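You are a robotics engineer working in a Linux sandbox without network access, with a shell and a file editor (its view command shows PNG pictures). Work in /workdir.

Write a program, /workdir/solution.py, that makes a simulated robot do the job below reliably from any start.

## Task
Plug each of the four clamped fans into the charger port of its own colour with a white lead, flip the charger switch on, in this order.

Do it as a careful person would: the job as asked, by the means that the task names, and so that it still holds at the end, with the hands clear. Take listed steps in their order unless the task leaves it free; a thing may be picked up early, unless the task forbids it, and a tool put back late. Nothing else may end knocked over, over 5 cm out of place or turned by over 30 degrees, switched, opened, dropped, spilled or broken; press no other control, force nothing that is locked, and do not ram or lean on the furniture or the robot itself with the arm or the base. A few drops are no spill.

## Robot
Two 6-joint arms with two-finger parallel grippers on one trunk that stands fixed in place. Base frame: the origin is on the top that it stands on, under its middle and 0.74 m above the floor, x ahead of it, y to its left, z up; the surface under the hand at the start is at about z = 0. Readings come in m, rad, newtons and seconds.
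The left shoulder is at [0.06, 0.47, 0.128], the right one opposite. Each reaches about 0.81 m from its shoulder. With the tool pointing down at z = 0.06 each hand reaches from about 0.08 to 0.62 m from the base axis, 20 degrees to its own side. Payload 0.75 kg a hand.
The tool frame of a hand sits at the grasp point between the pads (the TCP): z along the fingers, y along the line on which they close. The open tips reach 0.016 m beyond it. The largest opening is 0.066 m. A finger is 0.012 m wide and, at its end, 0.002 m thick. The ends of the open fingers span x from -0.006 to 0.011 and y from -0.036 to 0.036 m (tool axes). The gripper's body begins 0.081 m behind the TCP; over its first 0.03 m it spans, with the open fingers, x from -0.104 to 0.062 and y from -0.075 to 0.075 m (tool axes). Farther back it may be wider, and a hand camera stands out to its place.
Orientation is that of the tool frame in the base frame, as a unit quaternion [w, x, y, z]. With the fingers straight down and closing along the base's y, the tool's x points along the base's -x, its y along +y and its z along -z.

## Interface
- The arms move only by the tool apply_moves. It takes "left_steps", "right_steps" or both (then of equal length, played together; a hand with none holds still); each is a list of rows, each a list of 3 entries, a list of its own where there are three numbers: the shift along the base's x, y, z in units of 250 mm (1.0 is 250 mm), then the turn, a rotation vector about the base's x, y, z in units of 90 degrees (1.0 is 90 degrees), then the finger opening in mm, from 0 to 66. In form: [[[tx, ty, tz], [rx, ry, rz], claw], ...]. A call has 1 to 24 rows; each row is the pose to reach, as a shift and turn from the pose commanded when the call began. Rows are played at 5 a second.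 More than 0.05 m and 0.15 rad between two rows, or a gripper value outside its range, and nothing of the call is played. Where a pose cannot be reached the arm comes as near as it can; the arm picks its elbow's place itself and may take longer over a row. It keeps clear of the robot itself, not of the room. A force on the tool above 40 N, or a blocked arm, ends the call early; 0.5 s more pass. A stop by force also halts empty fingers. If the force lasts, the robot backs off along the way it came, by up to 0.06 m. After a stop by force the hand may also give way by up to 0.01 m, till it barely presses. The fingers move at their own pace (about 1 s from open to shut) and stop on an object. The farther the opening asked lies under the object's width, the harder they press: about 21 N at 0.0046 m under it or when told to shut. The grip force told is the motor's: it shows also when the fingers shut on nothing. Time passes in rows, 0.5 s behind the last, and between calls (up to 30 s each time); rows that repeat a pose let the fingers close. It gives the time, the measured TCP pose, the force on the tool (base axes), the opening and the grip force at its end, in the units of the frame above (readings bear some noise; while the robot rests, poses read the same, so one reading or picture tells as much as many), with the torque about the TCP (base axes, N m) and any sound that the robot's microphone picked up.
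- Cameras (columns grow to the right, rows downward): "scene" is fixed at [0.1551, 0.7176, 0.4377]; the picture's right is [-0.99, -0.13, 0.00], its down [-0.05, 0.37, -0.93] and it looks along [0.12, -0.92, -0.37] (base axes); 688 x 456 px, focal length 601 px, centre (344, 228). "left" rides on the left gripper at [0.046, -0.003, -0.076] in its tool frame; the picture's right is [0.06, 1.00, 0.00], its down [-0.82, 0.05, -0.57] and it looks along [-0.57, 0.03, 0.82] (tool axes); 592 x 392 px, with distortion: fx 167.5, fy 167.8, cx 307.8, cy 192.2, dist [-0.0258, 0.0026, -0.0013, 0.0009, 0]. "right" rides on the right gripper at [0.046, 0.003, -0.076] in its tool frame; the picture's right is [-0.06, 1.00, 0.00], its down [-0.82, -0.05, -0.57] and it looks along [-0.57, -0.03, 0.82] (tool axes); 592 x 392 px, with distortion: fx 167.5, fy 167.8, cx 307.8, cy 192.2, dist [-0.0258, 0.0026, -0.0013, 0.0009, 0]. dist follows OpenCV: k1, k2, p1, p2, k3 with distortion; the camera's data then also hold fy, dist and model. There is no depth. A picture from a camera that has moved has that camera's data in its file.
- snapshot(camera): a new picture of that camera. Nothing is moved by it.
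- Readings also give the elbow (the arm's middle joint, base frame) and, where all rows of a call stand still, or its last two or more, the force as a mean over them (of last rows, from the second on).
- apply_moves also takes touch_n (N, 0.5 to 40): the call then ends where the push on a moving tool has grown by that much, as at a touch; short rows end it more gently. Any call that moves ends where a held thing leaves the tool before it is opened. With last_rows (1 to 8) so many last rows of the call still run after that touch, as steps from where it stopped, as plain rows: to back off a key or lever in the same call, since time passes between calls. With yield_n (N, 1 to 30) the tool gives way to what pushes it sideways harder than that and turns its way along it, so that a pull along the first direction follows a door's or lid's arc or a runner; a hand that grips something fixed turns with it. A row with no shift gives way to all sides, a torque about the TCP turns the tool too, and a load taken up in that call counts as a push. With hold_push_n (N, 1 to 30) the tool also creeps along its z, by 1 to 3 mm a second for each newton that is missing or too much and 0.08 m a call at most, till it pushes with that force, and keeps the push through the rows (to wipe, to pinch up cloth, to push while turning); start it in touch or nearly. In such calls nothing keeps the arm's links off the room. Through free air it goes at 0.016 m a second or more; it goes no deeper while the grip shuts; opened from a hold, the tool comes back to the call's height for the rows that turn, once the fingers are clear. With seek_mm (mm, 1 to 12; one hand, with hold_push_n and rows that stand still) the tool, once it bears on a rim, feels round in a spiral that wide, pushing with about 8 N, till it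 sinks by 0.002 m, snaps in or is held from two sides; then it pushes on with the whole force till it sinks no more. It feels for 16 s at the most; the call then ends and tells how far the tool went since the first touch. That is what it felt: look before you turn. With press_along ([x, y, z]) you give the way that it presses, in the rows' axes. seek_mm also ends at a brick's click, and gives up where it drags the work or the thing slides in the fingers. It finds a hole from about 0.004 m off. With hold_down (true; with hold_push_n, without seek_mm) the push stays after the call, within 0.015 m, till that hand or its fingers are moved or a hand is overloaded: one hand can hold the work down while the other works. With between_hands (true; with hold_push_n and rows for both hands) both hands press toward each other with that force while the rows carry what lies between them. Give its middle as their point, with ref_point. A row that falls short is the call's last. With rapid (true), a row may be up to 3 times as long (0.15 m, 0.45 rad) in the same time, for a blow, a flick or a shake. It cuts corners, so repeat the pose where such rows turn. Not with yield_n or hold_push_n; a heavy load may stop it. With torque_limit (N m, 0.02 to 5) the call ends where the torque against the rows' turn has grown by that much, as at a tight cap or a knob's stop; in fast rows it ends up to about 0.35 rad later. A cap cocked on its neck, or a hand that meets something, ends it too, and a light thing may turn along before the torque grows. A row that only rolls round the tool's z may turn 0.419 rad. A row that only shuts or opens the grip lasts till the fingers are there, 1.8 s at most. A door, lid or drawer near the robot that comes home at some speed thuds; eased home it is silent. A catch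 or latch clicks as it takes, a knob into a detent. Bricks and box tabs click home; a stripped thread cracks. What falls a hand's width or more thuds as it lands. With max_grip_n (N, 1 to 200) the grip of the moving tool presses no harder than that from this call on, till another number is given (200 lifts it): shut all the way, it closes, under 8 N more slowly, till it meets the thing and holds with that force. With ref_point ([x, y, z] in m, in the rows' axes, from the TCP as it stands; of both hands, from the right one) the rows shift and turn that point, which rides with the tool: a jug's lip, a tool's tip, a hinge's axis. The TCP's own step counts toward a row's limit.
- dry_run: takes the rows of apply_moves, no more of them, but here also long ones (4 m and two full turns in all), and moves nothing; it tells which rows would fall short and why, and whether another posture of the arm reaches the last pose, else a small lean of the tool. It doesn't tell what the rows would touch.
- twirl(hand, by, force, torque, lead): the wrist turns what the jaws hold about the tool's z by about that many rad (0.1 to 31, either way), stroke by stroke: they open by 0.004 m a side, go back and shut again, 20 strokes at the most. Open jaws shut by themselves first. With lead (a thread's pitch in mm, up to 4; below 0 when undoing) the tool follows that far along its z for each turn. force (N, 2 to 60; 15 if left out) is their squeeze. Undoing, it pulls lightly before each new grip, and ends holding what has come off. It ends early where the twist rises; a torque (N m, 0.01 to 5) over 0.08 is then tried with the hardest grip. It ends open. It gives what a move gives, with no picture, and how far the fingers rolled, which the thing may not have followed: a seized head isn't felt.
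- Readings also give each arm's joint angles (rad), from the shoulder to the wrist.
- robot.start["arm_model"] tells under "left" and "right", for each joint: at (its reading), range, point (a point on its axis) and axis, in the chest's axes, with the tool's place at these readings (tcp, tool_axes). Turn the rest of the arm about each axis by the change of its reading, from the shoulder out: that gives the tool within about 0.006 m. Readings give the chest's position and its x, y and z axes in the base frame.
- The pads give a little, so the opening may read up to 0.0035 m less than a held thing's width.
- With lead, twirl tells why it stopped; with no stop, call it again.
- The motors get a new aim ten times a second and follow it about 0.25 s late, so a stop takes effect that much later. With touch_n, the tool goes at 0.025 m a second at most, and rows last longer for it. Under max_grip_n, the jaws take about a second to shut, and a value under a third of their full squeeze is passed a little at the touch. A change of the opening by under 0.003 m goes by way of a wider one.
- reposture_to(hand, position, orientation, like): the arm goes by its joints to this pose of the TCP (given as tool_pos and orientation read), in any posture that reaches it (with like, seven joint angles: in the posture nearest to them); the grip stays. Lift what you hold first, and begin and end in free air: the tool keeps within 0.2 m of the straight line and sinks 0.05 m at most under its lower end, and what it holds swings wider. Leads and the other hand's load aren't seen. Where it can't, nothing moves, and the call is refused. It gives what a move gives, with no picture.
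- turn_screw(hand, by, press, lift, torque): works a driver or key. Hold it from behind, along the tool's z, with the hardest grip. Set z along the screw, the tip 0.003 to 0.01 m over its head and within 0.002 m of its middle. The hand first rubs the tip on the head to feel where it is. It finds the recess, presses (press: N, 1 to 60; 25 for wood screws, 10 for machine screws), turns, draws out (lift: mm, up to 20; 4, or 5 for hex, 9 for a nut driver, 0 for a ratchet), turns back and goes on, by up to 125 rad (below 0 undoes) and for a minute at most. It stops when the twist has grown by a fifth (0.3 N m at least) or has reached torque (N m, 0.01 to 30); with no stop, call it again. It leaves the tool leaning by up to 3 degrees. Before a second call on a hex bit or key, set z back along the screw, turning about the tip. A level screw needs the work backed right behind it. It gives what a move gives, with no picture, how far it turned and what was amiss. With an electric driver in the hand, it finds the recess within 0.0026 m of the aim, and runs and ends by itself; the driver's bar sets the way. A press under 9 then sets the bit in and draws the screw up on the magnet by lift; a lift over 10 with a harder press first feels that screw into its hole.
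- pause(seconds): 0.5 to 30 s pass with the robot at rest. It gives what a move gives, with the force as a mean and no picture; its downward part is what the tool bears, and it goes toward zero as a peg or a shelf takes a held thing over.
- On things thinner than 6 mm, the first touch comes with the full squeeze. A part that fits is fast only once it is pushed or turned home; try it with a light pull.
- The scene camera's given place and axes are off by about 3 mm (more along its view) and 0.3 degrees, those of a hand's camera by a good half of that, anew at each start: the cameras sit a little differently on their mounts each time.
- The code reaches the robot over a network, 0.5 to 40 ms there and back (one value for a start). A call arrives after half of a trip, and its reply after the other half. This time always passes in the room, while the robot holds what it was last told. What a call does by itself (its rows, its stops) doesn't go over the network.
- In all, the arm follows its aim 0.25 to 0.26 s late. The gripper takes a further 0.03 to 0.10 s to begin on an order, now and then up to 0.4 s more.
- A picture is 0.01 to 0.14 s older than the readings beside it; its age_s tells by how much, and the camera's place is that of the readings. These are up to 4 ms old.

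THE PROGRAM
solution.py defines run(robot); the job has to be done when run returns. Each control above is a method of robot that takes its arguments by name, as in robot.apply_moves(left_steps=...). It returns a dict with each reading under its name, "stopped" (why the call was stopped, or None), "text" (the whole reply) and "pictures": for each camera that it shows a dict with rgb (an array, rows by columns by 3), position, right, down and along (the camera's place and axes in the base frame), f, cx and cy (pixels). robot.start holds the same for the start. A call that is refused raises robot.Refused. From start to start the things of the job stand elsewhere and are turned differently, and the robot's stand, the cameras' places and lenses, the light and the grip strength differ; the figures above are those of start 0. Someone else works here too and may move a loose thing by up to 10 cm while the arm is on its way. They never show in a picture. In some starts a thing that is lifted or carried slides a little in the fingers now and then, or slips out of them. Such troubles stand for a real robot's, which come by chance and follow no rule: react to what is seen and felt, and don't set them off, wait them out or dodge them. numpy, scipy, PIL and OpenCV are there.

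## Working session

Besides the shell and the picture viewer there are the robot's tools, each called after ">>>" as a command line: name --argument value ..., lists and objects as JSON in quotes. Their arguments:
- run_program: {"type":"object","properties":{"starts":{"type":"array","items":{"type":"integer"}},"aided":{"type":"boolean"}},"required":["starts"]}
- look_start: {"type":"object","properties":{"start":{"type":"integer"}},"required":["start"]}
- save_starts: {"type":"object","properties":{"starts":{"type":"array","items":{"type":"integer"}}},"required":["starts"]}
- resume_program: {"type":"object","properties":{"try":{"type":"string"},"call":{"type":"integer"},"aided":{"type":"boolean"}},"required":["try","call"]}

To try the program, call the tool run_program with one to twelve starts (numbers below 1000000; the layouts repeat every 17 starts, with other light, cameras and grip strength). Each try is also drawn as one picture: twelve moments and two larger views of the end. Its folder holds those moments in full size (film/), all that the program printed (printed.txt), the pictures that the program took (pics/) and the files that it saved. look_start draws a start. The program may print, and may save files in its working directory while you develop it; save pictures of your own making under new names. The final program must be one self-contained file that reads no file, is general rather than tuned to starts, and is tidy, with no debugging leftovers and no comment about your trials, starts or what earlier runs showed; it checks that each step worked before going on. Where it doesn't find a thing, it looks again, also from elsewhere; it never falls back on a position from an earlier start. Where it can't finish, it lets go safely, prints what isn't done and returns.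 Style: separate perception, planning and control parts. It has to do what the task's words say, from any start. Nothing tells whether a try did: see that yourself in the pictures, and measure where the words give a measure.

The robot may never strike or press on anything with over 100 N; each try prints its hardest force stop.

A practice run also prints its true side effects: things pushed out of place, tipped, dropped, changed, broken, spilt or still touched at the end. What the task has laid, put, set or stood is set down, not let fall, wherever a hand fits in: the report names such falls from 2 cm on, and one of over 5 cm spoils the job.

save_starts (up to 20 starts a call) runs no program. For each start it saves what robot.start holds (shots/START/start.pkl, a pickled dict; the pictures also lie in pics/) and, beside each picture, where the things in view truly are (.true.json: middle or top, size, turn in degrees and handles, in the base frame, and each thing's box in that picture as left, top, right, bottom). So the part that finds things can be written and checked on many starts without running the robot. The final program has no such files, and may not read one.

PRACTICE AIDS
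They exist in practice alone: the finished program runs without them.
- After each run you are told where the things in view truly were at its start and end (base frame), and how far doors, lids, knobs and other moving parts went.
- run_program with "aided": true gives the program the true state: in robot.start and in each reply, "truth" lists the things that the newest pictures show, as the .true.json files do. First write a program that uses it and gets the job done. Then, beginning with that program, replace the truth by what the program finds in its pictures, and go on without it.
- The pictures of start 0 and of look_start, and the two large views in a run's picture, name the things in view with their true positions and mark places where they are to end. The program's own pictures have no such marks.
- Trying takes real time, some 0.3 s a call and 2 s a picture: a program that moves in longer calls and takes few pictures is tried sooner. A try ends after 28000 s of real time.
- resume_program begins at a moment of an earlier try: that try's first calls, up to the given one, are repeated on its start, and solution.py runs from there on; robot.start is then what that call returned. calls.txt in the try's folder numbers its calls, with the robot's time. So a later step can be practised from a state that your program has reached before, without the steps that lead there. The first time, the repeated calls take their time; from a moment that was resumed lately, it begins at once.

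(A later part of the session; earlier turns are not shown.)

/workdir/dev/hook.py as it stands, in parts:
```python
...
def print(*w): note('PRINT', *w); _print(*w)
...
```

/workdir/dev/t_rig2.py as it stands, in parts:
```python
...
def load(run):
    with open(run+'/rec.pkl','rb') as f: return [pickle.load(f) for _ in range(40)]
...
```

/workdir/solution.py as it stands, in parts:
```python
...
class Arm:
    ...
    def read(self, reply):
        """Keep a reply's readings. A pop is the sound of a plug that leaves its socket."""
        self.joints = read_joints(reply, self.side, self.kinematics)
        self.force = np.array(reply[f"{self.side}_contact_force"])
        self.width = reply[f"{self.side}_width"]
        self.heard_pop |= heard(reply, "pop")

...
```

>>> run_program --starts '[510000,510001,510002,510003,510004,510005,510006,510007,510008]'

```text
start 510000: the program ran to its end; ended at 558 s after 379 calls; force stops 0; side effects: none; picture: runs/025_start510000/film.png
truly, at the start (base frame, m): charging lead middle [0.244, 0.113, 0.002]; wide plug middle [0.351, 0.098, 0.005], turned -74.0 degrees; narrow plug middle [0.325, 0.184, 0.005], turned -74.0 degrees; charging lead middle [0.21, -0.088, 0.002]; wide plug middle [0.303, -0.143, 0.005], turned -96.0 degrees; narrow plug middle [0.312, -0.053, 0.005], turned -96.0 degrees; charging lead middle [0.313, -0.236, 0.002]; wide plug middle [0.384, -0.154, 0.005], turned -65.0 degrees; narrow plug middle [0.421, -0.236, 0.005], turned -65.0 degrees; charging lead middle [0.242, -0.387, 0.002]; wide plug middle [0.317, -0.307, 0.005], turned -67.0 degrees; narrow plug middle [0.35, -0.391, 0.005], turned -67.0 degrees; charger switch middle [0.503, -0.143, 0.064], turned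 to -0.0 degrees (shut 0.0, open 24.0); blue key middle [0.353, 0.35, 0.006], turned -90.0 degrees; control board middle [0.263, 0.345, 0.032], turned -90.0 degrees; corner cap middle [0.41, 0.385, 0.006], turned -90.0 degrees
truly, at the end (base frame, m): charging lead middle [0.355, 0.058, 0.029]; wide plug middle [0.436, -0.058, 0.033], turned -91.0 degrees; narrow plug middle [0.435, 0.175, 0.049], turned -90.0 degrees; charging lead middle [0.347, -0.007, 0.021]; wide plug middle [0.436, -0.101, 0.033], turned -90.0 degrees; narrow plug middle [0.434, 0.079, 0.049], turned -89.0 degrees; charging lead middle [0.355, -0.13, 0.022]; wide plug middle [0.436, -0.017, 0.033], turned -89.0 degrees; narrow plug middle [0.435, -0.24, 0.049], turned -90.0 degrees; charging lead middle [0.348, -0.24, 0.023]; wide plug middle [0.436, -0.143, 0.033], turned -90.0 degrees; narrow plug middle [0.435, -0.335, 0.049], turned -90.0 degrees; charger switch middle [0.504, -0.143, 0.064], turned to 24.0 degrees (shut 0.0, open 24.0); control board middle [0.263, 0.345, 0.032], turned -90.0 degrees; blue key middle [0.353, 0.35, 0.006], turned -90.0 degrees; orange key middle [0.353, 0.4, 0.006], turned -90.0 degrees
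truly, parts that move: charger switch turns from 0 (shut) to 24 (open) degrees: -0 at the start, -0 to 24 on the way, 24 at the end; way bar (green end pushed in: it drives in; red: o slides from -5 (shut) to 5 (open) mm: 5 at the start, 5 to 5 on the way, 5 at the end
All four fans are connected and the charger is on.

start 510001: the program ran to its end; ended at 639 s after 406 calls; force stops 0; side effects: none; picture: runs/025_start510001/film.png
truly, at the start (base frame, m): charging lead middle [0.249, 0.049, 0.003]; wide plug middle [0.311, -0.04, 0.006], turned -121.0 degrees; narrow plug middle [0.357, 0.038, 0.005], turned -121.0 degrees; charging lead middle [0.268, -0.061, 0.002]; wide plug middle [0.361, -0.118, 0.005], turned -99.0 degrees; narrow plug middle [0.371, -0.029, 0.005], turned -97.0 degrees; charging lead middle [0.292, -0.167, 0.002]; wide plug middle [0.401, -0.178, 0.005], turned -120.0 degrees; narrow plug middle [0.353, -0.255, 0.005], turned -121.0 degrees; charging lead middle [0.239, -0.368, 0.002]; wide plug middle [0.325, -0.301, 0.005], turned -77.0 degrees; narrow plug middle [0.344, -0.389, 0.005], turned -77.0 degrees; charger switch middle [0.503, -0.193, 0.064], turned to -0.0 degrees (shut 0.0, open 24.0); control board middle [0.263, 0.295, 0.032], turned -90.0 degrees; blue key middle [0.353, 0.3, 0.006], turned -90.0 degrees; corner cap middle [0.41, 0.335, 0.006], turned -90.0 degrees
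truly, at the end (base frame, m): charging lead middle [0.357, 0.009, 0.025]; wide plug middle [0.436, -0.108, 0.033], turned -90.0 degrees; narrow plug middle [0.435, 0.125, 0.049], turned -89.0 degrees; charging lead middle [0.347, -0.058, 0.022]; wide plug middle [0.436, -0.15, 0.033], turned -90.0 degrees; narrow plug middle [0.435, 0.03, 0.049], turned -90.0 degrees; charging lead middle [0.356, -0.179, 0.02]; wide plug middle [0.436, -0.066, 0.033], turned -90.0 degrees; narrow plug middle [0.435, -0.29, 0.049], turned -90.0 degrees; charging lead middle [0.349, -0.289, 0.023]; wide plug middle [0.436, -0.193, 0.034], turned -90.0 degrees; narrow plug middle [0.435, -0.385, 0.049], turned -90.0 degrees; charger switch middle [0.504, -0.193, 0.064], turned to 24.0 degrees (shut 0.0, open 24.0); control board middle [0.263, 0.295, 0.032], turned -90.0 degrees; orange cell middle [0.263, 0.385, 0.014], turned -90.0 degrees; orange cell middle [0.263, 0.43, 0.014], turned -90.0 degrees
truly, parts that move: charger switch turns from 0 (shut) to 24 (open) degrees: -0 at the start, -0 to 24 on the way, 24 at the end; way bar (green end pushed in: it drives in; red: o slides from -5 (shut) to 5 (open) mm: 5 at the start, 5 to 5 on the way, 5 at the end
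All four fans are connected and the charger is on.

start 510002: the program ran to its end; ended at 771 s after 467 calls; force stops 0; side effects: none; picture: runs/025_start510002/film.png
truly, at the start (base frame, m): charging lead middle [0.33, 0.256, 0.002]; wide plug middle [0.397, 0.172, 0.005], turned -117.0 degrees; narrow plug middle [0.438, 0.253, 0.005], turned -117.0 degrees; charging lead middle [0.238, -0.066, 0.002]; wide plug middle [0.308, -0.148, 0.005], turned -116.0 degrees; narrow plug middle [0.346, -0.067, 0.005], turned -117.0 degrees; charging lead middle [0.296, -0.109, 0.003]; wide plug middle [0.404, -0.121, 0.005], turned -121.0 degrees; narrow plug middle [0.356, -0.197, 0.005], turned -120.0 degrees; charging lead middle [0.329, -0.398, 0.002]; wide plug middle [0.388, -0.307, 0.005], turned -57.0 degrees; narrow plug middle [0.436, -0.383, 0.005], turned -57.0 degrees; charger switch middle [0.503, -0.143, 0.064], turned to -0.0 degrees (shut 0.0, open 24.0); control board middle [0.263, 0.345, 0.032], turned -90.0 degrees; blue key middle [0.353, 0.35, 0.006], turned -90.0 degrees
truly, at the end (base frame, m): charging lead middle [0.355, 0.059, 0.028]; wide plug middle [0.436, -0.059, 0.033], turned -90.0 degrees; narrow plug middle [0.435, 0.175, 0.049], turned -89.0 degrees; charging lead middle [0.347, -0.009, 0.02]; wide plug middle [0.436, -0.101, 0.033], turned -90.0 degrees; narrow plug middle [0.435, 0.08, 0.049], turned -90.0 degrees; charging lead middle [0.355, -0.129, 0.022]; wide plug middle [0.436, -0.017, 0.033], turned -90.0 degrees; narrow plug middle [0.435, -0.24, 0.049], turned -90.0 degrees; charging lead middle [0.348, -0.239, 0.023]; wide plug middle [0.436, -0.143, 0.033], turned -90.0 degrees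; narrow plug middle [0.435, -0.335, 0.049], turned -90.0 degrees; charger switch middle [0.504, -0.143, 0.064], turned to 24.0 degrees (shut 0.0, open 24.0); control board middle [0.263, 0.345, 0.032], turned -90.0 degrees; orange cell middle [0.263, 0.435, 0.014], turned -90.0 degrees; orange cell middle [0.263, 0.48, 0.014], turned -90.0 degrees
truly, parts that move: charger switch turns from 0 (shut) to 24 (open) degrees: -0 at the start, -0 to 24 on the way, 24 at the end; way bar (green end pushed in: it drives in; red: o slides from -5 (shut) to 5 (open) mm: 5 at the start, 5 to 5 on the way, 5 at the end
All four fans are connected and the charger is on.

start 510003: the program ran to its end; ended at 820 s after 525 calls; force stops 0; side effects: none; picture: runs/025_start510003/film.png
truly, at the start (base frame, m): charging lead middle [0.194, 0.086, 0.003]; wide plug middle [0.301, 0.058, 0.005], turned -80.0 degrees; narrow plug middle [0.28, 0.154, 0.005], turned -77.0 degrees; charging lead middle [0.318, 0.029, 0.002]; wide plug middle [0.399, -0.043, 0.005], turned -107.0 degrees; narrow plug middle [0.424, 0.044, 0.005], turned -107.0 degrees; charging lead middle [0.29, -0.246, 0.002]; wide plug middle [0.353, -0.157, 0.005], turned -59.0 degrees; narrow plug middle [0.397, -0.235, 0.005], turned -59.0 degrees; charging lead middle [0.192, -0.2, 0.003]; wide plug middle [0.293, -0.159, 0.005], turned -92.0 degrees; narrow plug middle [0.286, -0.25, 0.005], turned -92.0 degrees; charger switch middle [0.503, -0.143, 0.064], turned to -0.0 degrees (shut 0.0, open 24.0); blue key middle [0.353, 0.35, 0.006], turned -90.0 degrees; control board middle [0.263, 0.345, 0.032], turned -90.0 degrees; corner cap middle [0.41, 0.385, 0.006],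 turned -90.0 degrees
truly, at the end (base frame, m): charging lead middle [0.356, 0.058, 0.028]; wide plug middle [0.436, -0.058, 0.034], turned -91.0 degrees; narrow plug middle [0.435, 0.175, 0.049], turned -89.0 degrees; charging lead middle [0.347, -0.008, 0.02]; wide plug middle [0.436, -0.101, 0.033], turned -90.0 degrees; narrow plug middle [0.435, 0.08, 0.049], turned -90.0 degrees; charging lead middle [0.349, -0.239, 0.021]; wide plug middle [0.436, -0.143, 0.033], turned -90.0 degrees; narrow plug middle [0.435, -0.335, 0.049], turned -90.0 degrees; charging lead middle [0.353, -0.129, 0.029]; wide plug middle [0.436, -0.017, 0.033], turned -89.0 degrees; narrow plug middle [0.435, -0.24, 0.05], turned -90.0 degrees; charger switch middle [0.504, -0.143, 0.064], turned to 24.0 degrees (shut 0.0, open 24.0); control board middle [0.263, 0.345, 0.032], turned -90.0 degrees; orange cell middle [0.263, 0.435, 0.014], turned -90.0 degrees; orange cell middle [0.263, 0.48, 0.014], turned -90.0 degrees
truly, parts that move: charger switch turns from 0 (shut) to 24 (open) degrees: -0 at the start, -0 to 24 on the way, 24 at the end; way bar (green end pushed in: it drives in; red: o slides from -5 (shut) to 5 (open) mm: 5 at the start, 5 to 5 on the way, 5 at the end
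All four fans are connected and the charger is on.

start 510004: the program ran to its end; ended at 722 s after 450 calls; force stops 0; side effects: none; picture: runs/025_start510004/film.png
truly, at the start (base frame, m): charging lead middle [0.22, 0.088, 0.002]; wide plug middle [0.323, 0.058, 0.005], turned -83.0 degrees; narrow plug middle [0.312, 0.148, 0.005], turned -84.0 degrees; charging lead middle [0.277, 0.077, 0.003]; wide plug middle [0.346, -0.007, 0.005], turned -113.0 degrees; narrow plug middle [0.385, 0.076, 0.005], turned -119.0 degrees; charging lead middle [0.285, -0.083, 0.002]; wide plug middle [0.392, -0.061, 0.005], turned -103.0 degrees; narrow plug middle [0.37, -0.149, 0.005], turned -103.0 degrees; charging lead middle [0.259, -0.309, 0.002]; wide plug middle [0.324, -0.222, 0.005], turned -61.0 degrees; narrow plug middle [0.366, -0.302, 0.005], turned -61.0 degrees; charger switch middle [0.503, -0.093, 0.064], turned to -0.0 degrees (shut 0.0, open 24.0); control board middle [0.263, 0.395, 0.032], turned -90.0 degrees; blue key middle [0.353, 0.4, 0.006], turned -90.0 degrees; corner cap middle [0.41, 0.435, 0.006], turned -90.0 degrees
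truly, at the end (base frame, m): charging lead middle [0.357, 0.11, 0.023]; wide plug middle [0.436, -0.009, 0.033], turned -91.0 degrees; narrow plug middle [0.435, 0.225, 0.049], turned -90.0 degrees; charging lead middle [0.348, 0.043, 0.022]; wide plug middle [0.436, -0.05, 0.033], turned -90.0 degrees; narrow plug middle [0.435, 0.13, 0.049], turned -90.0 degrees; charging lead middle [0.355, -0.08, 0.02]; wide plug middle [0.436, 0.033, 0.033], turned -88.0 degrees; narrow plug middle [0.435, -0.189, 0.049], turned -90.0 degrees; charging lead middle [0.348, -0.189, 0.023]; wide plug middle [0.436, -0.093, 0.033], turned -90.0 degrees; narrow plug middle [0.435, -0.285, 0.049], turned -90.0 degrees; charger switch middle [0.504, -0.093, 0.064], turned to 24.0 degrees (shut 0.0, open 24.0); blue key middle [0.353, 0.4, 0.006], turned -90.0 degrees; electric cross screwdriver middle [0.492, 0.493, 0.159], turned -90.0 degrees; corner cap middle [0.41, 0.435, 0.006], turned -90.0 degrees
truly, parts that move: charger switch turns from 0 (shut) to 24 (open) degrees: -0 at the start, -0 to 24 on the way, 24 at the end; way bar (green end pushed in: it drives in; red: o slides from -5 (shut) to 5 (open) mm: 5 at the start, 5 to 5 on the way, 5 at the end
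All four fans are connected and the charger is on.

start 510005: the program ran to its end; ended at 775 s after 483 calls; force stops 0; side effects: none; picture: runs/025_start510005/film.png
truly, at the start (base frame, m): charging lead middle [0.32, 0.131, 0.006]; wide plug middle [0.424, 0.092, 0.005], turned -82.0 degrees; narrow plug middle [0.411, 0.181, 0.005], turned -82.0 degrees; charging lead middle [0.264, 0.053, 0.002]; wide plug middle [0.36, 0.001, 0.005], turned -94.0 degrees; narrow plug middle [0.365, 0.091, 0.005], turned -94.0 degrees; charging lead middle [0.279, -0.113, 0.002]; wide plug middle [0.388, -0.107, 0.005], turned -112.0 degrees; narrow plug middle [0.353, -0.191, 0.005], turned -112.0 degrees; charging lead middle [0.314, -0.399, 0.002]; wide plug middle [0.365, -0.304, 0.005], turned -53.0 degrees; narrow plug middle [0.419, -0.376, 0.005], turned -53.0 degrees; charger switch middle [0.503, -0.143, 0.064], turned to -0.0 degrees (shut 0.0, open 24.0); blue key middle [0.353, 0.35, 0.006], turned -90.0 degrees; control board middle [0.263, 0.345, 0.032], turned -90.0 degrees; corner cap middle [0.41, 0.385, 0.006], turned -90.0 degrees
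truly, at the end (base frame, m): charging lead middle [0.356, 0.062, 0.031]; wide plug middle [0.436, -0.058, 0.033], turned -91.0 degrees; narrow plug middle [0.435, 0.175, 0.049], turned -90.0 degrees; charging lead middle [0.347, -0.008, 0.02]; wide plug middle [0.436, -0.101, 0.033], turned -90.0 degrees; narrow plug middle [0.435, 0.08, 0.049], turned -90.0 degrees; charging lead middle [0.355, -0.13, 0.02]; wide plug middle [0.436, -0.017, 0.033], turned -89.0 degrees; narrow plug middle [0.435, -0.24, 0.049], turned -90.0 degrees; charging lead middle [0.348, -0.24, 0.021]; wide plug middle [0.436, -0.143, 0.032], turned -90.0 degrees; narrow plug middle [0.435, -0.335, 0.049], turned -90.0 degrees; charger switch middle [0.504, -0.143, 0.064], turned to 24.0 degrees (shut 0.0, open 24.0); control board middle [0.263, 0.345, 0.032], turned -90.0 degrees; orange cell middle [0.263, 0.435, 0.014], turned -90.0 degrees; orange cell middle [0.263, 0.48, 0.014], turned -90.0 degrees
truly, parts that move: charger switch turns from 0 (shut) to 24 (open) degrees: -0 at the start, -0 to 24 on the way, 24 at the end; way bar (green end pushed in: it drives in; red: o slides from -5 (shut) to 5 (open) mm: 5 at the start, 5 to 5 on the way, 5 at the end
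All four fans are connected and the charger is on.

start 510006: the program ran to its end; ended at 679 s after 443 calls; force stops 0; side effects: none; picture: runs/025_start510006/film.png
truly, at the start (base frame, m): charging lead middle [0.242, 0.215, 0.002]; wide plug middle [0.315, 0.134, 0.005], turned -114.0 degrees; narrow plug middle [0.35, 0.217, 0.005], turned -114.0 degrees; charging lead middle [0.287, -0.115, 0.002]; wide plug middle [0.389, -0.152, 0.005], turned -86.0 degrees; narrow plug middle [0.381, -0.063, 0.005], turned -86.0 degrees; charging lead middle [0.297, -0.158, 0.003]; wide plug middle [0.392, -0.104, 0.005], turned -85.0 degrees; narrow plug middle [0.399, -0.194, 0.005], turned -85.0 degrees; charging lead middle [0.329, -0.406, 0.002]; wide plug middle [0.381, -0.31, 0.005], turned -53.0 degrees; narrow plug middle [0.434, -0.383, 0.005], turned -53.0 degrees; charger switch middle [0.503, -0.143, 0.064], turned to -0.0 degrees (shut 0.0, open 24.0); blue key middle [0.353, 0.35, 0.006], turned -90.0 degrees; control board middle [0.263, 0.345, 0.032], turned -90.0 degrees; corner cap middle [0.41, 0.385, 0.006], turned -90.0 degrees
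truly, at the end (base frame, m): charging lead middle [0.356, 0.059, 0.028]; wide plug middle [0.436, -0.058, 0.033], turned -91.0 degrees; narrow plug middle [0.435, 0.175, 0.05], turned -90.0 degrees; charging lead middle [0.347, -0.009, 0.021]; wide plug middle [0.436, -0.1, 0.033], turned -90.0 degrees; narrow plug middle [0.435, 0.08, 0.049], turned -89.0 degrees; charging lead middle [0.355, -0.13, 0.02]; wide plug middle [0.436, -0.017, 0.033], turned -89.0 degrees; narrow plug middle [0.435, -0.24, 0.049], turned -90.0 degrees; charging lead middle [0.348, -0.239, 0.022]; wide plug middle [0.436, -0.143, 0.033], turned -90.0 degrees; narrow plug middle [0.435, -0.335, 0.049], turned -90.0 degrees; charger switch middle [0.504, -0.143, 0.064], turned to 24.0 degrees (shut 0.0, open 24.0); control board middle [0.263, 0.345, 0.032], turned -90.0 degrees; blue key middle [0.353, 0.35, 0.006], turned -90.0 degrees; orange key middle [0.353, 0.4, 0.006], turned -90.0 degrees
truly, parts that move: charger switch turns from 0 (shut) to 24 (open) degrees: -0 at the start, -0 to 24 on the way, 24 at the end; electric cross screwdriver shaft turns from 0 (shut) to 360 (open) degrees: 0 at the start, 0 to 0 on the way, 0 at the end; way bar (green end pushed in: it drives in; red: o slides from -5 (shut) to 5 (open) mm: 5 at the start, 5 to 5 on the way, 5 at the end
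All four fans are connected and the charger is on.

start 510007: the program ran to its end; ended at 643 s after 415 calls; force stops 0; side effects: none; picture: runs/025_start510007/film.png
truly, at the start (base frame, m): charging lead middle [0.232, 0.195, 0.002]; wide plug middle [0.34, 0.206, 0.005], turned -60.0 degrees; narrow plug middle [0.294, 0.283, 0.005], turned -60.0 degrees; charging lead middle [0.255, 0.054, 0.002]; wide plug middle [0.363, 0.039, 0.005], turned -73.0 degrees; narrow plug middle [0.336, 0.125, 0.005], turned -73.0 degrees; charging lead middle [0.227, -0.109, 0.002]; wide plug middle [0.325, -0.062, 0.005], turned -89.0 degrees; narrow plug middle [0.326, -0.152, 0.005], turned -89.0 degrees; charging lead middle [0.236, -0.29, 0.002]; wide plug middle [0.302, -0.204, 0.005], turned -61.0 degrees; narrow plug middle [0.344, -0.283, 0.005], turned -61.0 degrees; charger switch middle [0.453, -0.093, 0.064], turned to -0.0 degrees (shut 0.0, open 24.0); blue key middle [0.303, 0.4, 0.006], turned -90.0 degrees; control board middle [0.213, 0.395, 0.032], turned -90.0 degrees; corner cap middle [0.36, 0.435, 0.006], turned -90.0 degrees
truly, at the end (base frame, m): charging lead middle [0.306, 0.108, 0.028]; wide plug middle [0.386, -0.009, 0.033], turned -90.0 degrees; narrow plug middle [0.385, 0.225, 0.049], turned -90.0 degrees; charging lead middle [0.297, 0.041, 0.021]; wide plug middle [0.386, -0.05, 0.033], turned -90.0 degrees; narrow plug middle [0.385, 0.13, 0.049], turned -90.0 degrees; charging lead middle [0.303, -0.079, 0.025]; wide plug middle [0.386, 0.033, 0.033], turned -89.0 degrees; narrow plug middle [0.385, -0.189, 0.049], turned -91.0 degrees; charging lead middle [0.299, -0.19, 0.021]; wide plug middle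 [0.386, -0.093, 0.033], turned -90.0 degrees; narrow plug middle [0.385, -0.285, 0.049], turned -90.0 degrees; charger switch middle [0.454, -0.093, 0.064], turned to 24.0 degrees (shut 0.0, open 24.0); control board middle [0.213, 0.395, 0.032], turned -90.0 degrees; electric cross screwdriver middle [0.442, 0.493, 0.159], turned -90.0 degrees; corner cap middle [0.36, 0.435, 0.006], turned -90.0 degrees
truly, parts that move: charger switch turns from 0 (shut) to 24 (open) degrees: -0 at the start, -0 to 24 on the way, 24 at the end; way bar (green end pushed in: it drives in; red: o slides from -5 (shut) to 5 (open) mm: 5 at the start, 5 to 5 on the way, 5 at the end; electric cross screwdriver shaft turns from 0 (shut) to 360 (open) degrees: 0 at the start, 0 to 0 on the way, 0 at the end
All four fans are connected and the charger is on.

start 510008: the program ran to its end; ended at 553 s after 359 calls; force stops 0; side effects: none; picture: runs/025_start510008/film.png
truly, at the start (base frame, m): charging lead middle [0.189, 0.262, 0.002]; wide plug middle [0.277, 0.197, 0.005], turned -102.0 degrees; narrow plug middle [0.294, 0.285, 0.005], turned -102.0 degrees; charging lead middle [0.231, 0.143, 0.002]; wide plug middle [0.302, 0.061, 0.005], turned -114.0 degrees; narrow plug middle [0.338, 0.143, 0.005], turned -114.0 degrees; charging lead middle [0.269, -0.068, 0.002]; wide plug middle [0.375, -0.088, 0.005], turned -125.0 degrees; narrow plug middle [0.323, -0.161, 0.005], turned -125.0 degrees; charging lead middle [0.21, -0.238, 0.002]; wide plug middle [0.318, -0.246, 0.005], turned -118.0 degrees; narrow plug middle [0.275, -0.324, 0.005], turned -118.0 degrees; charger switch middle [0.453, -0.093, 0.064], turned to -0.0 degrees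 (shut 0.0, open 24.0); blue key middle [0.303, 0.4, 0.006], turned -90.0 degrees; control board middle [0.213, 0.395, 0.032], turned -90.0 degrees; electric cross screwdriver middle [0.442, 0.493, 0.159], turned -90.0 degrees
truly, at the end (base frame, m): charging lead middle [0.306, 0.109, 0.028]; wide plug middle [0.386, -0.009, 0.033], turned -91.0 degrees; narrow plug middle [0.385, 0.225, 0.049], turned -90.0 degrees; charging lead middle [0.297, 0.041, 0.02]; wide plug middle [0.386, -0.051, 0.033], turned -90.0 degrees; narrow plug middle [0.385, 0.13, 0.049], turned -89.0 degrees; charging lead middle [0.305, -0.079, 0.021]; wide plug middle [0.386, 0.033, 0.033], turned -89.0 degrees; narrow plug middle [0.385, -0.189, 0.049], turned -91.0 degrees; charging lead middle [0.298, -0.189, 0.023]; wide plug middle [0.386, -0.093, 0.033], turned -90.0 degrees; narrow plug middle [0.385, -0.285, 0.049], turned -90.0 degrees; charger switch middle [0.454, -0.093, 0.064], turned to 24.0 degrees (shut 0.0, open 24.0); control board middle [0.213, 0.395, 0.032], turned -90.0 degrees; electric cross screwdriver middle [0.442, 0.493, 0.159], turned -90.0 degrees; orange cell middle [0.213, 0.485, 0.014], turned -90.0 degrees
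truly, parts that move: charger switch turns from 0 (shut) to 24 (open) degrees: -0 at the start, -0 to 24 on the way, 24 at the end
All four fans are connected and the charger is on.
```

>>> run_program --starts '[510009,510010,510011,510012,510013,510014,510015,510016]'

```text
start 510009: the program ran to its end; ended at 914 s after 573 calls; force stops 0; side effects: none; picture: runs/026_start510009/film.png
truly, at the start (base frame, m): charging lead middle [0.224, 0.079, 0.003]; wide plug middle [0.319, 0.026, 0.005], turned -95.0 degrees; narrow plug middle [0.325, 0.115, 0.005], turned -95.0 degrees; charging lead middle [0.293, 0.039, 0.002]; wide plug middle [0.381, -0.025, 0.005], turned -101.0 degrees; narrow plug middle [0.397, 0.064, 0.005], turned -101.0 degrees; charging lead middle [0.267, -0.206, 0.003]; wide plug middle [0.349, -0.139, 0.005], turned -79.0 degrees; narrow plug middle [0.377, -0.227, 0.005], turned -77.0 degrees; charging lead middle [0.253, -0.222, 0.002]; wide plug middle [0.352, -0.179, 0.005], turned -86.0 degrees; narrow plug middle [0.35, -0.269, 0.005], turned -91.0 degrees; charger switch middle [0.503, -0.143, 0.064], turned to -0.0 degrees (shut 0.0, open 24.0); control board middle [0.263, 0.345, 0.032], turned -90.0 degrees; blue key middle [0.353, 0.35, 0.006], turned -90.0 degrees; corner cap middle [0.41, 0.385, 0.006], turned -90.0 degrees
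truly, at the end (base frame, m): charging lead middle [0.356, 0.06, 0.027]; wide plug middle [0.436, -0.058, 0.033], turned -91.0 degrees; narrow plug middle [0.435, 0.175, 0.049], turned -89.0 degrees; charging lead middle [0.347, -0.008, 0.02]; wide plug middle [0.436, -0.1, 0.033], turned -90.0 degrees; narrow plug middle [0.435, 0.08, 0.049], turned -89.0 degrees; charging lead middle [0.354, -0.127, 0.025]; wide plug middle [0.436, -0.017, 0.033], turned -89.0 degrees; narrow plug middle [0.435, -0.24, 0.049], turned -90.0 degrees; charging lead middle [0.349, -0.239, 0.021]; wide plug middle [0.436, -0.143, 0.033], turned -90.0 degrees; narrow plug middle [0.435, -0.335, 0.049], turned -90.0 degrees; charger switch middle [0.504, -0.143, 0.064], turned to 24.0 degrees (shut 0.0, open 24.0); control board middle [0.263, 0.345, 0.032], turned -90.0 degrees; orange cell middle [0.263, 0.435, 0.014], turned -90.0 degrees; orange cell middle [0.263, 0.48, 0.014], turned -90.0 degrees
truly, parts that move: charger switch turns from 0 (shut) to 24 (open) degrees: -0 at the start, -0 to 24 on the way, 24 at the end; way bar (green end pushed in: it drives in; red: o slides from -5 (shut) to 5 (open) mm: 5 at the start, 5 to 5 on the way, 5 at the end
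All four fans are connected and the charger is on.

start 510010: the program ran to its end; ended at 781 s after 481 calls; force stops 0; side effects: none; picture: runs/026_start510010/film.png
truly, at the start (base frame, m): charging lead middle [0.252, 0.056, 0.003]; wide plug middle [0.35, 0.008, 0.005], turned -92.0 degrees; narrow plug middle [0.351, 0.098, 0.005], turned -92.0 degrees; charging lead middle [0.33, 0.001, 0.002]; wide plug middle [0.427, -0.047, 0.005], turned -91.0 degrees; narrow plug middle [0.429, 0.043, 0.005], turned -92.0 degrees; charging lead middle [0.31, -0.175, 0.002]; wide plug middle [0.41, -0.135, 0.005], turned -93.0 degrees; narrow plug middle [0.405, -0.225, 0.005], turned -93.0 degrees; charging lead middle [0.181, -0.187, 0.003]; wide plug middle [0.29, -0.184, 0.005], turned -113.0 degrees; narrow plug middle [0.254, -0.267, 0.005], turned -113.0 degrees; charger switch middle [0.503, -0.143, 0.064], turned to -0.0 degrees (shut 0.0, open 24.0); blue key middle [0.353, 0.35, 0.006], turned -90.0 degrees; control board middle [0.263, 0.345, 0.032], turned -90.0 degrees; corner cap middle [0.41, 0.385, 0.006], turned -90.0 degrees
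truly, at the end (base frame, m): charging lead middle [0.357, 0.059, 0.025]; wide plug middle [0.436, -0.059, 0.033], turned -90.0 degrees; narrow plug middle [0.435, 0.175, 0.049], turned -90.0 degrees; charging lead middle [0.347, -0.009, 0.021]; wide plug middle [0.436, -0.101, 0.033], turned -90.0 degrees; narrow plug middle [0.435, 0.08, 0.049], turned -90.0 degrees; charging lead middle [0.355, -0.13, 0.02]; wide plug middle [0.436, -0.017, 0.033], turned -89.0 degrees; narrow plug middle [0.435, -0.24, 0.049], turned -91.0 degrees; charging lead middle [0.349, -0.241, 0.023]; wide plug middle [0.436, -0.143, 0.033], turned -90.0 degrees; narrow plug middle [0.435, -0.335, 0.049], turned -90.0 degrees; charger switch middle [0.504, -0.143, 0.064], turned to 24.0 degrees (shut 0.0, open 24.0); control board middle [0.263, 0.345, 0.032], turned -90.0 degrees; orange cell middle [0.263, 0.435, 0.014], turned -90.0 degrees; orange cell middle [0.263, 0.48, 0.014], turned -90.0 degrees
truly, parts that move: charger switch turns from 0 (shut) to 24 (open) degrees: -0 at the start, -0 to 24 on the way, 24 at the end; way bar (green end pushed in: it drives in; red: o slides from -5 (shut) to 5 (open) mm: 5 at the start, 5 to 5 on the way, 5 at the end
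All four fans are connected and the charger is on.

start 510011: the program ran to its end; ended at 681 s after 434 calls; force stops 0; side effects: none; picture: runs/026_start510011/film.png
truly, at the start (base frame, m): charging lead middle [0.335, 0.247, 0.002]; wide plug middle [0.415, 0.173, 0.005], turned -108.0 degrees; narrow plug middle [0.442, 0.259, 0.005], turned -108.0 degrees; charging lead middle [0.232, -0.01, 0.002]; wide plug middle [0.335, -0.044, 0.005], turned -84.0 degrees; narrow plug middle [0.325, 0.045, 0.005], turned -84.0 degrees; charging lead middle [0.271, -0.221, 0.002]; wide plug middle [0.343, -0.14, 0.005], turned -66.0 degrees; narrow plug middle [0.378, -0.222, 0.005], turned -66.0 degrees; charging lead middle [0.341, -0.425, 0.002]; wide plug middle [0.409, -0.341, 0.005], turned -63.0 degrees; narrow plug middle [0.448, -0.422, 0.005], turned -64.0 degrees; charger switch middle [0.503, -0.143, 0.064], turned to -0.0 degrees (shut 0.0, open 24.0); blue key middle [0.353, 0.35, 0.006], turned -90.0 degrees; control board middle [0.263, 0.345, 0.032], turned -90.0 degrees; corner cap middle [0.41, 0.385, 0.006], turned -90.0 degrees
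truly, at the end (base frame, m): charging lead middle [0.356, 0.059, 0.029]; wide plug middle [0.436, -0.059, 0.033], turned -90.0 degrees; narrow plug middle [0.435, 0.175, 0.049], turned -90.0 degrees; charging lead middle [0.347, -0.009, 0.02]; wide plug middle [0.436, -0.101, 0.033], turned -90.0 degrees; narrow plug middle [0.435, 0.08, 0.049], turned -90.0 degrees; charging lead middle [0.355, -0.129, 0.022]; wide plug middle [0.436, -0.017, 0.033], turned -90.0 degrees; narrow plug middle [0.435, -0.24, 0.049], turned -90.0 degrees; charging lead middle [0.348, -0.24, 0.024]; wide plug middle [0.436, -0.143, 0.033], turned -90.0 degrees; narrow plug middle [0.434, -0.335, 0.05], turned -90.0 degrees; charger switch middle [0.504, -0.143, 0.064], turned to 24.0 degrees (shut 0.0, open 24.0); control board middle [0.263, 0.345, 0.032], turned -90.0 degrees; electric cross screwdriver middle [0.492, 0.443, 0.159], turned -90.0 degrees; blue key middle [0.353, 0.35, 0.006], turned -90.0 degrees
truly, parts that move: charger switch turns from 0 (shut) to 24 (open) degrees: -0 at the start, -0 to 24 on the way, 24 at the end; electric cross screwdriver shaft turns from 0 (shut) to 360 (open) degrees: 0 at the start, 0 to 0 on the way, 0 at the end; way bar (green end pushed in: it drives in; red: o slides from -5 (shut) to 5 (open) mm: 5 at the start, 5 to 5 on the way, 5 at the end
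All four fans are connected and the charger is on.

start 510012: the program ran to its end; ended at 779 s after 483 calls; force stops 0; side effects: none; picture: runs/026_start510012/film.png
truly, at the start (base frame, m): charging lead middle [0.183, 0.146, 0.003]; wide plug middle [0.279, 0.094, 0.006], turned -94.0 degrees; narrow plug middle [0.284, 0.184, 0.005], turned -94.0 degrees; charging lead middle [0.286, 0.09, 0.002]; wide plug middle [0.355, 0.006, 0.005], turned -116.0 degrees; narrow plug middle [0.394, 0.087, 0.005], turned -116.0 degrees; charging lead middle [0.282, -0.131, 0.003]; wide plug middle [0.369, -0.066, 0.005], turned -77.0 degrees; narrow plug middle [0.388, -0.154, 0.005], turned -77.0 degrees; charging lead middle [0.188, -0.166, 0.002]; wide plug middle [0.295, -0.149, 0.005], turned -105.0 degrees; narrow plug middle [0.271, -0.235, 0.005], turned -105.0 degrees; charger switch middle [0.503, -0.143, 0.064], turned to -0.0 degrees (shut 0.0, open 24.0); blue key middle [0.353, 0.35, 0.006], turned -90.0 degrees; control board middle [0.263, 0.345, 0.032], turned -90.0 degrees; corner cap middle [0.41, 0.385, 0.006], turned -90.0 degrees
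truly, at the end (base frame, m): charging lead middle [0.356, 0.059, 0.028]; wide plug middle [0.436, -0.059, 0.034], turned -90.0 degrees; narrow plug middle [0.435, 0.175, 0.049], turned -90.0 degrees; charging lead middle [0.347, -0.008, 0.021]; wide plug middle [0.436, -0.101, 0.033], turned -90.0 degrees; narrow plug middle [0.435, 0.079, 0.049], turned -89.0 degrees; charging lead middle [0.355, -0.129, 0.021]; wide plug middle [0.436, -0.017, 0.033], turned -89.0 degrees; narrow plug middle [0.435, -0.239, 0.049], turned -91.0 degrees; charging lead middle [0.348, -0.24, 0.023]; wide plug middle [0.436, -0.143, 0.033], turned -90.0 degrees; narrow plug middle [0.435, -0.335, 0.049], turned -90.0 degrees; charger switch middle [0.504, -0.143, 0.064], turned to 24.0 degrees (shut 0.0, open 24.0); control board middle [0.263, 0.345, 0.032], turned -90.0 degrees; orange cell middle [0.263, 0.435, 0.014], turned -90.0 degrees; orange cell middle [0.263, 0.48, 0.014], turned -90.0 degrees
truly, parts that move: charger switch turns from 0 (shut) to 24 (open) degrees: -0 at the start, -0 to 24 on the way, 24 at the end; way bar (green end pushed in: it drives in; red: o slides from -5 (shut) to 5 (open) mm: 5 at the start, 5 to 5 on the way, 5 at the end
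All four fans are connected and the charger is on.

start 510013: the program ran to its end; ended at 637 s after 414 calls; force stops 0; side effects: none; picture: runs/026_start510013/film.png
truly, at the start (base frame, m): charging lead middle [0.219, 0.068, 0.002]; wide plug middle [0.323, 0.035, 0.005], turned -83.0 degrees; narrow plug middle [0.311, 0.124, 0.005], turned -83.0 degrees; charging lead middle [0.308, -0.096, 0.002]; wide plug middle [0.398, -0.157, 0.005], turned -99.0 degrees; narrow plug middle [0.412, -0.068, 0.005], turned -99.0 degrees; charging lead middle [0.29, -0.221, 0.002]; wide plug middle [0.398, -0.208, 0.005], turned -108.0 degrees; narrow plug middle [0.37, -0.293, 0.005], turned -108.0 degrees; charging lead middle [0.264, -0.476, 0.002]; wide plug middle [0.348, -0.407, 0.005], turned -75.0 degrees; narrow plug middle [0.37, -0.494, 0.005], turned -75.0 degrees; charger switch middle [0.503, -0.243, 0.064], turned to -0.0 degrees (shut 0.0, open 24.0); cross screwdriver middle [0.493, 0.426, 0.101], turned -90.0 degrees; electric cross screwdriver middle [0.492, 0.343, 0.159], turned -90.0 degrees; way bar (green end pushed in: it drives in; red: o middle [0.487, 0.343, 0.108], slid to 0.005 (shut -0.005, open 0.005)
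truly, at the end (base frame, m): charging lead middle [0.356, -0.041, 0.028]; wide plug middle [0.436, -0.159, 0.033], turned -90.0 degrees; narrow plug middle [0.435, 0.075, 0.049], turned -90.0 degrees; charging lead middle [0.348, -0.109, 0.021]; wide plug middle [0.436, -0.201, 0.033], turned -90.0 degrees; narrow plug middle [0.435, -0.02, 0.049], turned -90.0 degrees; charging lead middle [0.356, -0.23, 0.02]; wide plug middle [0.436, -0.117, 0.033], turned -90.0 degrees; narrow plug middle [0.435, -0.34, 0.049], turned -90.0 degrees; charging lead middle [0.348, -0.339, 0.022]; wide plug middle [0.436, -0.243, 0.033], turned -90.0 degrees; narrow plug middle [0.435, -0.435, 0.049], turned -90.0 degrees; charger switch middle [0.504, -0.243, 0.064], turned to 24.0 degrees (shut 0.0, open 24.0); orange cell middle [0.263, 0.38, 0.014], turned -90.0 degrees; orange cell middle [0.263, 0.335, 0.014], turned -90.0 degrees; control board middle [0.263, 0.245, 0.032], turned -90.0 degrees
truly, parts that move: charger switch turns from 0 (shut) to 24 (open) degrees: -0 at the start, -0 to 24 on the way, 24 at the end; way bar (green end pushed in: it drives in; red: o slides from -5 (shut) to 5 (open) mm: 5 at the start, 5 to 5 on the way, 5 at the end
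All four fans are connected and the charger is on.

start 510014: the program ran to its end; ended at 617 s after 410 calls; force stops 0; side effects: none; picture: runs/026_start510014/film.png
truly, at the start (base frame, m): charging lead middle [0.25, 0.185, 0.002]; wide plug middle [0.339, 0.123, 0.005], turned -100.0 degrees; narrow plug middle [0.354, 0.212, 0.005], turned -100.0 degrees; charging lead middle [0.249, 0.03, 0.002]; wide plug middle [0.348, -0.016, 0.005], turned -90.0 degrees; narrow plug middle [0.347, 0.074, 0.005], turned -91.0 degrees; charging lead middle [0.263, -0.132, 0.002]; wide plug middle [0.35, -0.066, 0.005], turned -77.0 degrees; narrow plug middle [0.368, -0.154, 0.005], turned -77.0 degrees; charging lead middle [0.247, -0.394, 0.002]; wide plug middle [0.314, -0.309, 0.005], turned -63.0 degrees; narrow plug middle [0.354, -0.389, 0.005], turned -63.0 degrees; charger switch middle [0.503, -0.143, 0.064], turned to -0.0 degrees (shut 0.0, open 24.0); blue key middle [0.353, 0.35, 0.006], turned -90.0 degrees; control board middle [0.263, 0.345, 0.032], turned -90.0 degrees; corner cap middle [0.41, 0.385, 0.006], turned -90.0 degrees
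truly, at the end (base frame, m): charging lead middle [0.356, 0.059, 0.028]; wide plug middle [0.436, -0.059, 0.033], turned -90.0 degrees; narrow plug middle [0.435, 0.175, 0.049], turned -90.0 degrees; charging lead middle [0.347, -0.009, 0.021]; wide plug middle [0.436, -0.101, 0.033], turned -90.0 degrees; narrow plug middle [0.435, 0.079, 0.049], turned -89.0 degrees; charging lead middle [0.355, -0.13, 0.02]; wide plug middle [0.436, -0.017, 0.033], turned -89.0 degrees; narrow plug middle [0.435, -0.24, 0.049], turned -90.0 degrees; charging lead middle [0.349, -0.24, 0.023]; wide plug middle [0.436, -0.143, 0.033], turned -90.0 degrees; narrow plug middle [0.435, -0.335, 0.049], turned -90.0 degrees; charger switch middle [0.504, -0.143, 0.064], turned to 24.0 degrees (shut 0.0, open 24.0); control board middle [0.263, 0.345, 0.032], turned -90.0 degrees; orange cell middle [0.263, 0.435, 0.014], turned -90.0 degrees; orange cell middle [0.263, 0.48, 0.014], turned -90.0 degrees
truly, parts that move: charger switch turns from 0 (shut) to 24 (open) degrees: -0 at the start, -0 to 24 on the way, 24 at the end; way bar (green end pushed in: it drives in; red: o slides from -5 (shut) to 5 (open) mm: 5 at the start, 5 to 5 on the way, 5 at the end
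All four fans are connected and the charger is on.

start 510015: the program ran to its end; ended at 638 s after 406 calls; force stops 0; side effects: none; picture: runs/026_start510015/film.png
truly, at the start (base frame, m): charging lead middle [0.242, 0.02, 0.002]; wide plug middle [0.348, -0.005, 0.005], turned -78.0 degrees; narrow plug middle [0.328, 0.083, 0.005], turned -79.0 degrees; charging lead middle [0.21, -0.083, 0.003]; wide plug middle [0.296, -0.15, 0.005], turned -104.0 degrees; narrow plug middle [0.316, -0.062, 0.005], turned -103.0 degrees; charging lead middle [0.289, -0.132, 0.002]; wide plug middle [0.395, -0.111, 0.005], turned -103.0 degrees; narrow plug middle [0.373, -0.198, 0.005], turned -103.0 degrees; charging lead middle [0.307, -0.319, 0.002]; wide plug middle [0.392, -0.251, 0.005], turned -76.0 degrees; narrow plug middle [0.412, -0.339, 0.005], turned -76.0 degrees; charger switch middle [0.503, -0.143, 0.064], turned to -0.0 degrees (shut 0.0, open 24.0); control board middle [0.263, 0.345, 0.032], turned -90.0 degrees; blue key middle [0.353, 0.35, 0.006], turned -90.0 degrees; corner cap middle [0.41, 0.385, 0.006], turned -90.0 degrees
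truly, at the end (base frame, m): charging lead middle [0.358, 0.06, 0.023]; wide plug middle [0.436, -0.059, 0.033], turned -90.0 degrees; narrow plug middle [0.435, 0.175, 0.049], turned -90.0 degrees; charging lead middle [0.347, -0.009, 0.022]; wide plug middle [0.436, -0.101, 0.033], turned -90.0 degrees; narrow plug middle [0.435, 0.08, 0.049], turned -90.0 degrees; charging lead middle [0.354, -0.13, 0.026]; wide plug middle [0.436, -0.017, 0.034], turned -89.0 degrees; narrow plug middle [0.435, -0.24, 0.049], turned -90.0 degrees; charging lead middle [0.349, -0.24, 0.021]; wide plug middle [0.436, -0.143, 0.033], turned -90.0 degrees; narrow plug middle [0.435, -0.335, 0.049], turned -90.0 degrees; charger switch middle [0.504, -0.143, 0.064], turned to 24.0 degrees (shut 0.0, open 24.0); control board middle [0.263, 0.345, 0.032], turned -90.0 degrees; electric cross screwdriver middle [0.492, 0.443, 0.159], turned -90.0 degrees; blue key middle [0.353, 0.35, 0.006], turned -90.0 degrees
truly, parts that move: charger switch turns from 0 (shut) to 24 (open) degrees: -0 at the start, -0 to 24 on the way, 24 at the end; way bar (green end pushed in: it drives in; red: o slides from -5 (shut) to 5 (open) mm: 5 at the start, 5 to 5 on the way, 5 at the end; electric cross screwdriver shaft turns from 0 (shut) to 360 (open) degrees: 0 at the start, 0 to 0 on the way, 0 at the end
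All four fans are connected and the charger is on.

start 510016: the program ran to its end; ended at 617 s after 412 calls; force stops 0; side effects: none; picture: runs/026_start510016/film.png
truly, at the start (base frame, m): charging lead middle [0.293, 0.167, 0.002]; wide plug middle [0.401, 0.152, 0.005], turned -73.0 degrees; narrow plug middle [0.374, 0.238, 0.005], turned -73.0 degrees; charging lead middle [0.227, 0.008, 0.002]; wide plug middle [0.292, -0.08, 0.005], turned -119.0 degrees; narrow plug middle [0.334, 0.0, 0.005], turned -119.0 degrees; charging lead middle [0.266, -0.214, 0.002]; wide plug middle [0.336, -0.131, 0.005], turned -64.0 degrees; narrow plug middle [0.374, -0.213, 0.005], turned -64.0 degrees; charging lead middle [0.265, -0.38, 0.002]; wide plug middle [0.332, -0.295, 0.005], turned -63.0 degrees; narrow plug middle [0.372, -0.375, 0.005], turned -63.0 degrees; charger switch middle [0.503, -0.143, 0.064], turned to -0.0 degrees (shut 0.0, open 24.0); blue key middle [0.353, 0.35, 0.006], turned -90.0 degrees; control board middle [0.263, 0.345, 0.032], turned -90.0 degrees; corner cap middle [0.41, 0.385, 0.006], turned -90.0 degrees
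truly, at the end (base frame, m): charging lead middle [0.355, 0.059, 0.029]; wide plug middle [0.436, -0.058, 0.033], turned -90.0 degrees; narrow plug middle [0.435, 0.175, 0.049], turned -90.0 degrees; charging lead middle [0.347, -0.009, 0.021]; wide plug middle [0.436, -0.1, 0.033], turned -90.0 degrees; narrow plug middle [0.435, 0.08, 0.049], turned -89.0 degrees; charging lead middle [0.355, -0.129, 0.022]; wide plug middle [0.436, -0.017, 0.033], turned -89.0 degrees; narrow plug middle [0.435, -0.24, 0.049], turned -90.0 degrees; charging lead middle [0.348, -0.239, 0.023]; wide plug middle [0.436, -0.142, 0.033], turned -90.0 degrees; narrow plug middle [0.435, -0.335, 0.049], turned -90.0 degrees; charger switch middle [0.504, -0.143, 0.064], turned to 24.0 degrees (shut 0.0, open 24.0); control board middle [0.263, 0.345, 0.032], turned -90.0 degrees; blue key middle [0.353, 0.35, 0.006], turned -90.0 degrees; orange key middle [0.353, 0.4, 0.006], turned -90.0 degrees
truly, parts that move: charger switch turns from 0 (shut) to 24 (open) degrees: -0 at the start, -0 to 24 on the way, 24 at the end; electric cross screwdriver shaft turns from 0 (shut) to 360 (open) degrees: 0 at the start, 0 to 0 on the way, 0 at the end
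All four fans are connected and the charger is on.
```

```bash
cd /workdir; md5sum solution.py runs/02[56]_start*/solution.py | awk '{print $1}' | sort | uniq -c; grep -c -E "note\(|open\(|pickle|truth" solution.py; grep -n "^# [A-Z][a-z]*:\|^# Planning\|^# Geometry" solution.py; cat runs/02[56]_start*/printed.txt | sort | uniq -c
python3 - <<'EOF'
import glob,re
def pushes(d):
    s=''.join('S' if 'snapshot' in l else 'm' for l in open(d+'/calls.txt'))
    return len(re.findall(r'(?=mSmmSm{5,})',s))
print('check against logs',[(pushes(d),open(d+'/log.txt').read().count(' aim ')) for d in sorted(glob.glob('runs/020_start*'))])
c=[pushes(d) for d in sorted(glob.glob('runs/02[56]_start*'))]; print(c,sum(c),8*len(c))
EOF
ls runs/026_start510009/film | tail -4
```

```text
     18 62f5a8e031270ddbcbdb2bfad52eed60
0
26:# Geometry
162:# Perception: what the things look like
382:# Perception: pictures
588:# Perception: where the fixed things stand, and where the hands truly are
785:# Perception: finding the charger and the fans by their colours
888:# Perception: the leads on the table
1178:# Perception: the hand cameras
1273:# Planning
1715:# Control: one arm
1940:# Control: the job
     17 All four fans are connected and the charger is on.
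check against logs [(16, 11), (11, 8), (13, 9), (16, 9), (14, 10), (12, 9), (11, 8), (10, 9)]
[10, 12, 15, 16, 12, 17, 11, 11, 10, 15, 13, 12, 13, 12, 12, 12, 12] 215 136
08_447s.png
09_629s.png
10_773s.png
11_914s.png
```

View /workdir/runs/026_start510016/film.png

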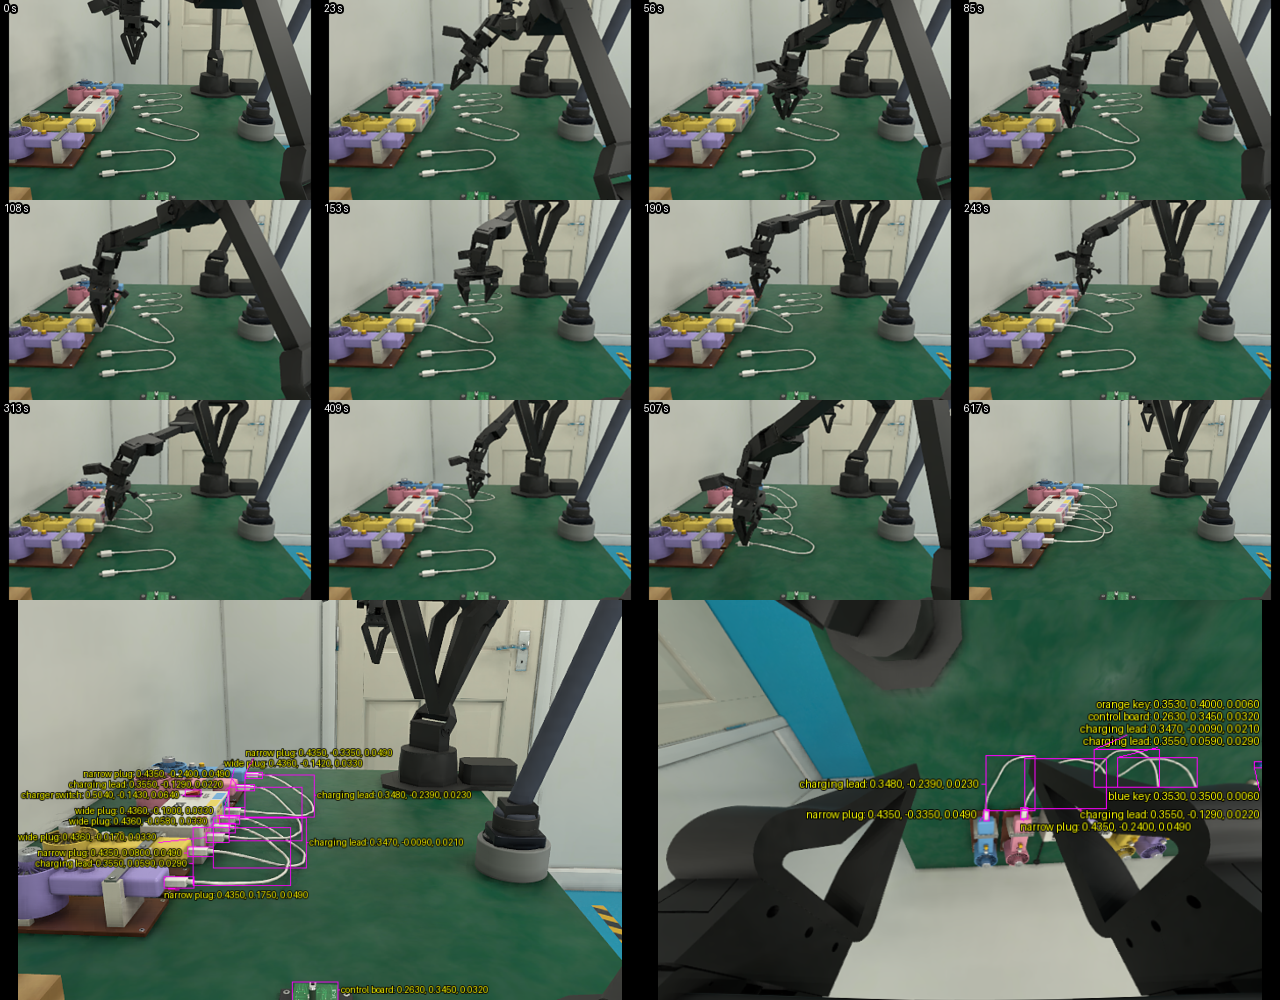

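```bash
cd /workdir; python3 - <<'EOF'
import glob,re,json
def pushes(d):
    s=''.join('S' if 'snapshot' in l else 'm' for l in open(d+'/calls.txt'))
    idx={k:n for n,k in enumerate(m.start() for m in re.finditer('S',s))}
    files=sorted((f for f in glob.glob(d+'/pics/*.json') if not f.split('/')[-1].startswith('000_')),key=lambda f:int(f.split('/')[-1].split('_')[0]))
    assert len(files)==len(idx),(len(files),len(idx))
    z=[json.load(open(f))['position'][2] for f in files]
    return sum(abs(z[idx[m.start()+1]]-z[idx[m.start()+4]])<0.015 for m in re.finditer(r'(?=mSmmSm{5,})',s))
print('check against logs',[(pushes(d),open(d+'/log.txt').read().count(' aim ')) for d in sorted(glob.glob('runs/020_start*'))])
c=[pushes(d) for d in sorted(glob.glob('runs/02[56]_start*'))]; print(c,sum(c),8*len(c))
EOF
```

```text
check against logs [(12, 11), (9, 8), (9, 9), (10, 9), (11, 10), (9, 9), (9, 8), (10, 9)]
[10, 9, 9, 11, 8, 9, 9, 8, 8, 10, 8, 11, 9, 10, 11, 9, 11] 160 136
```

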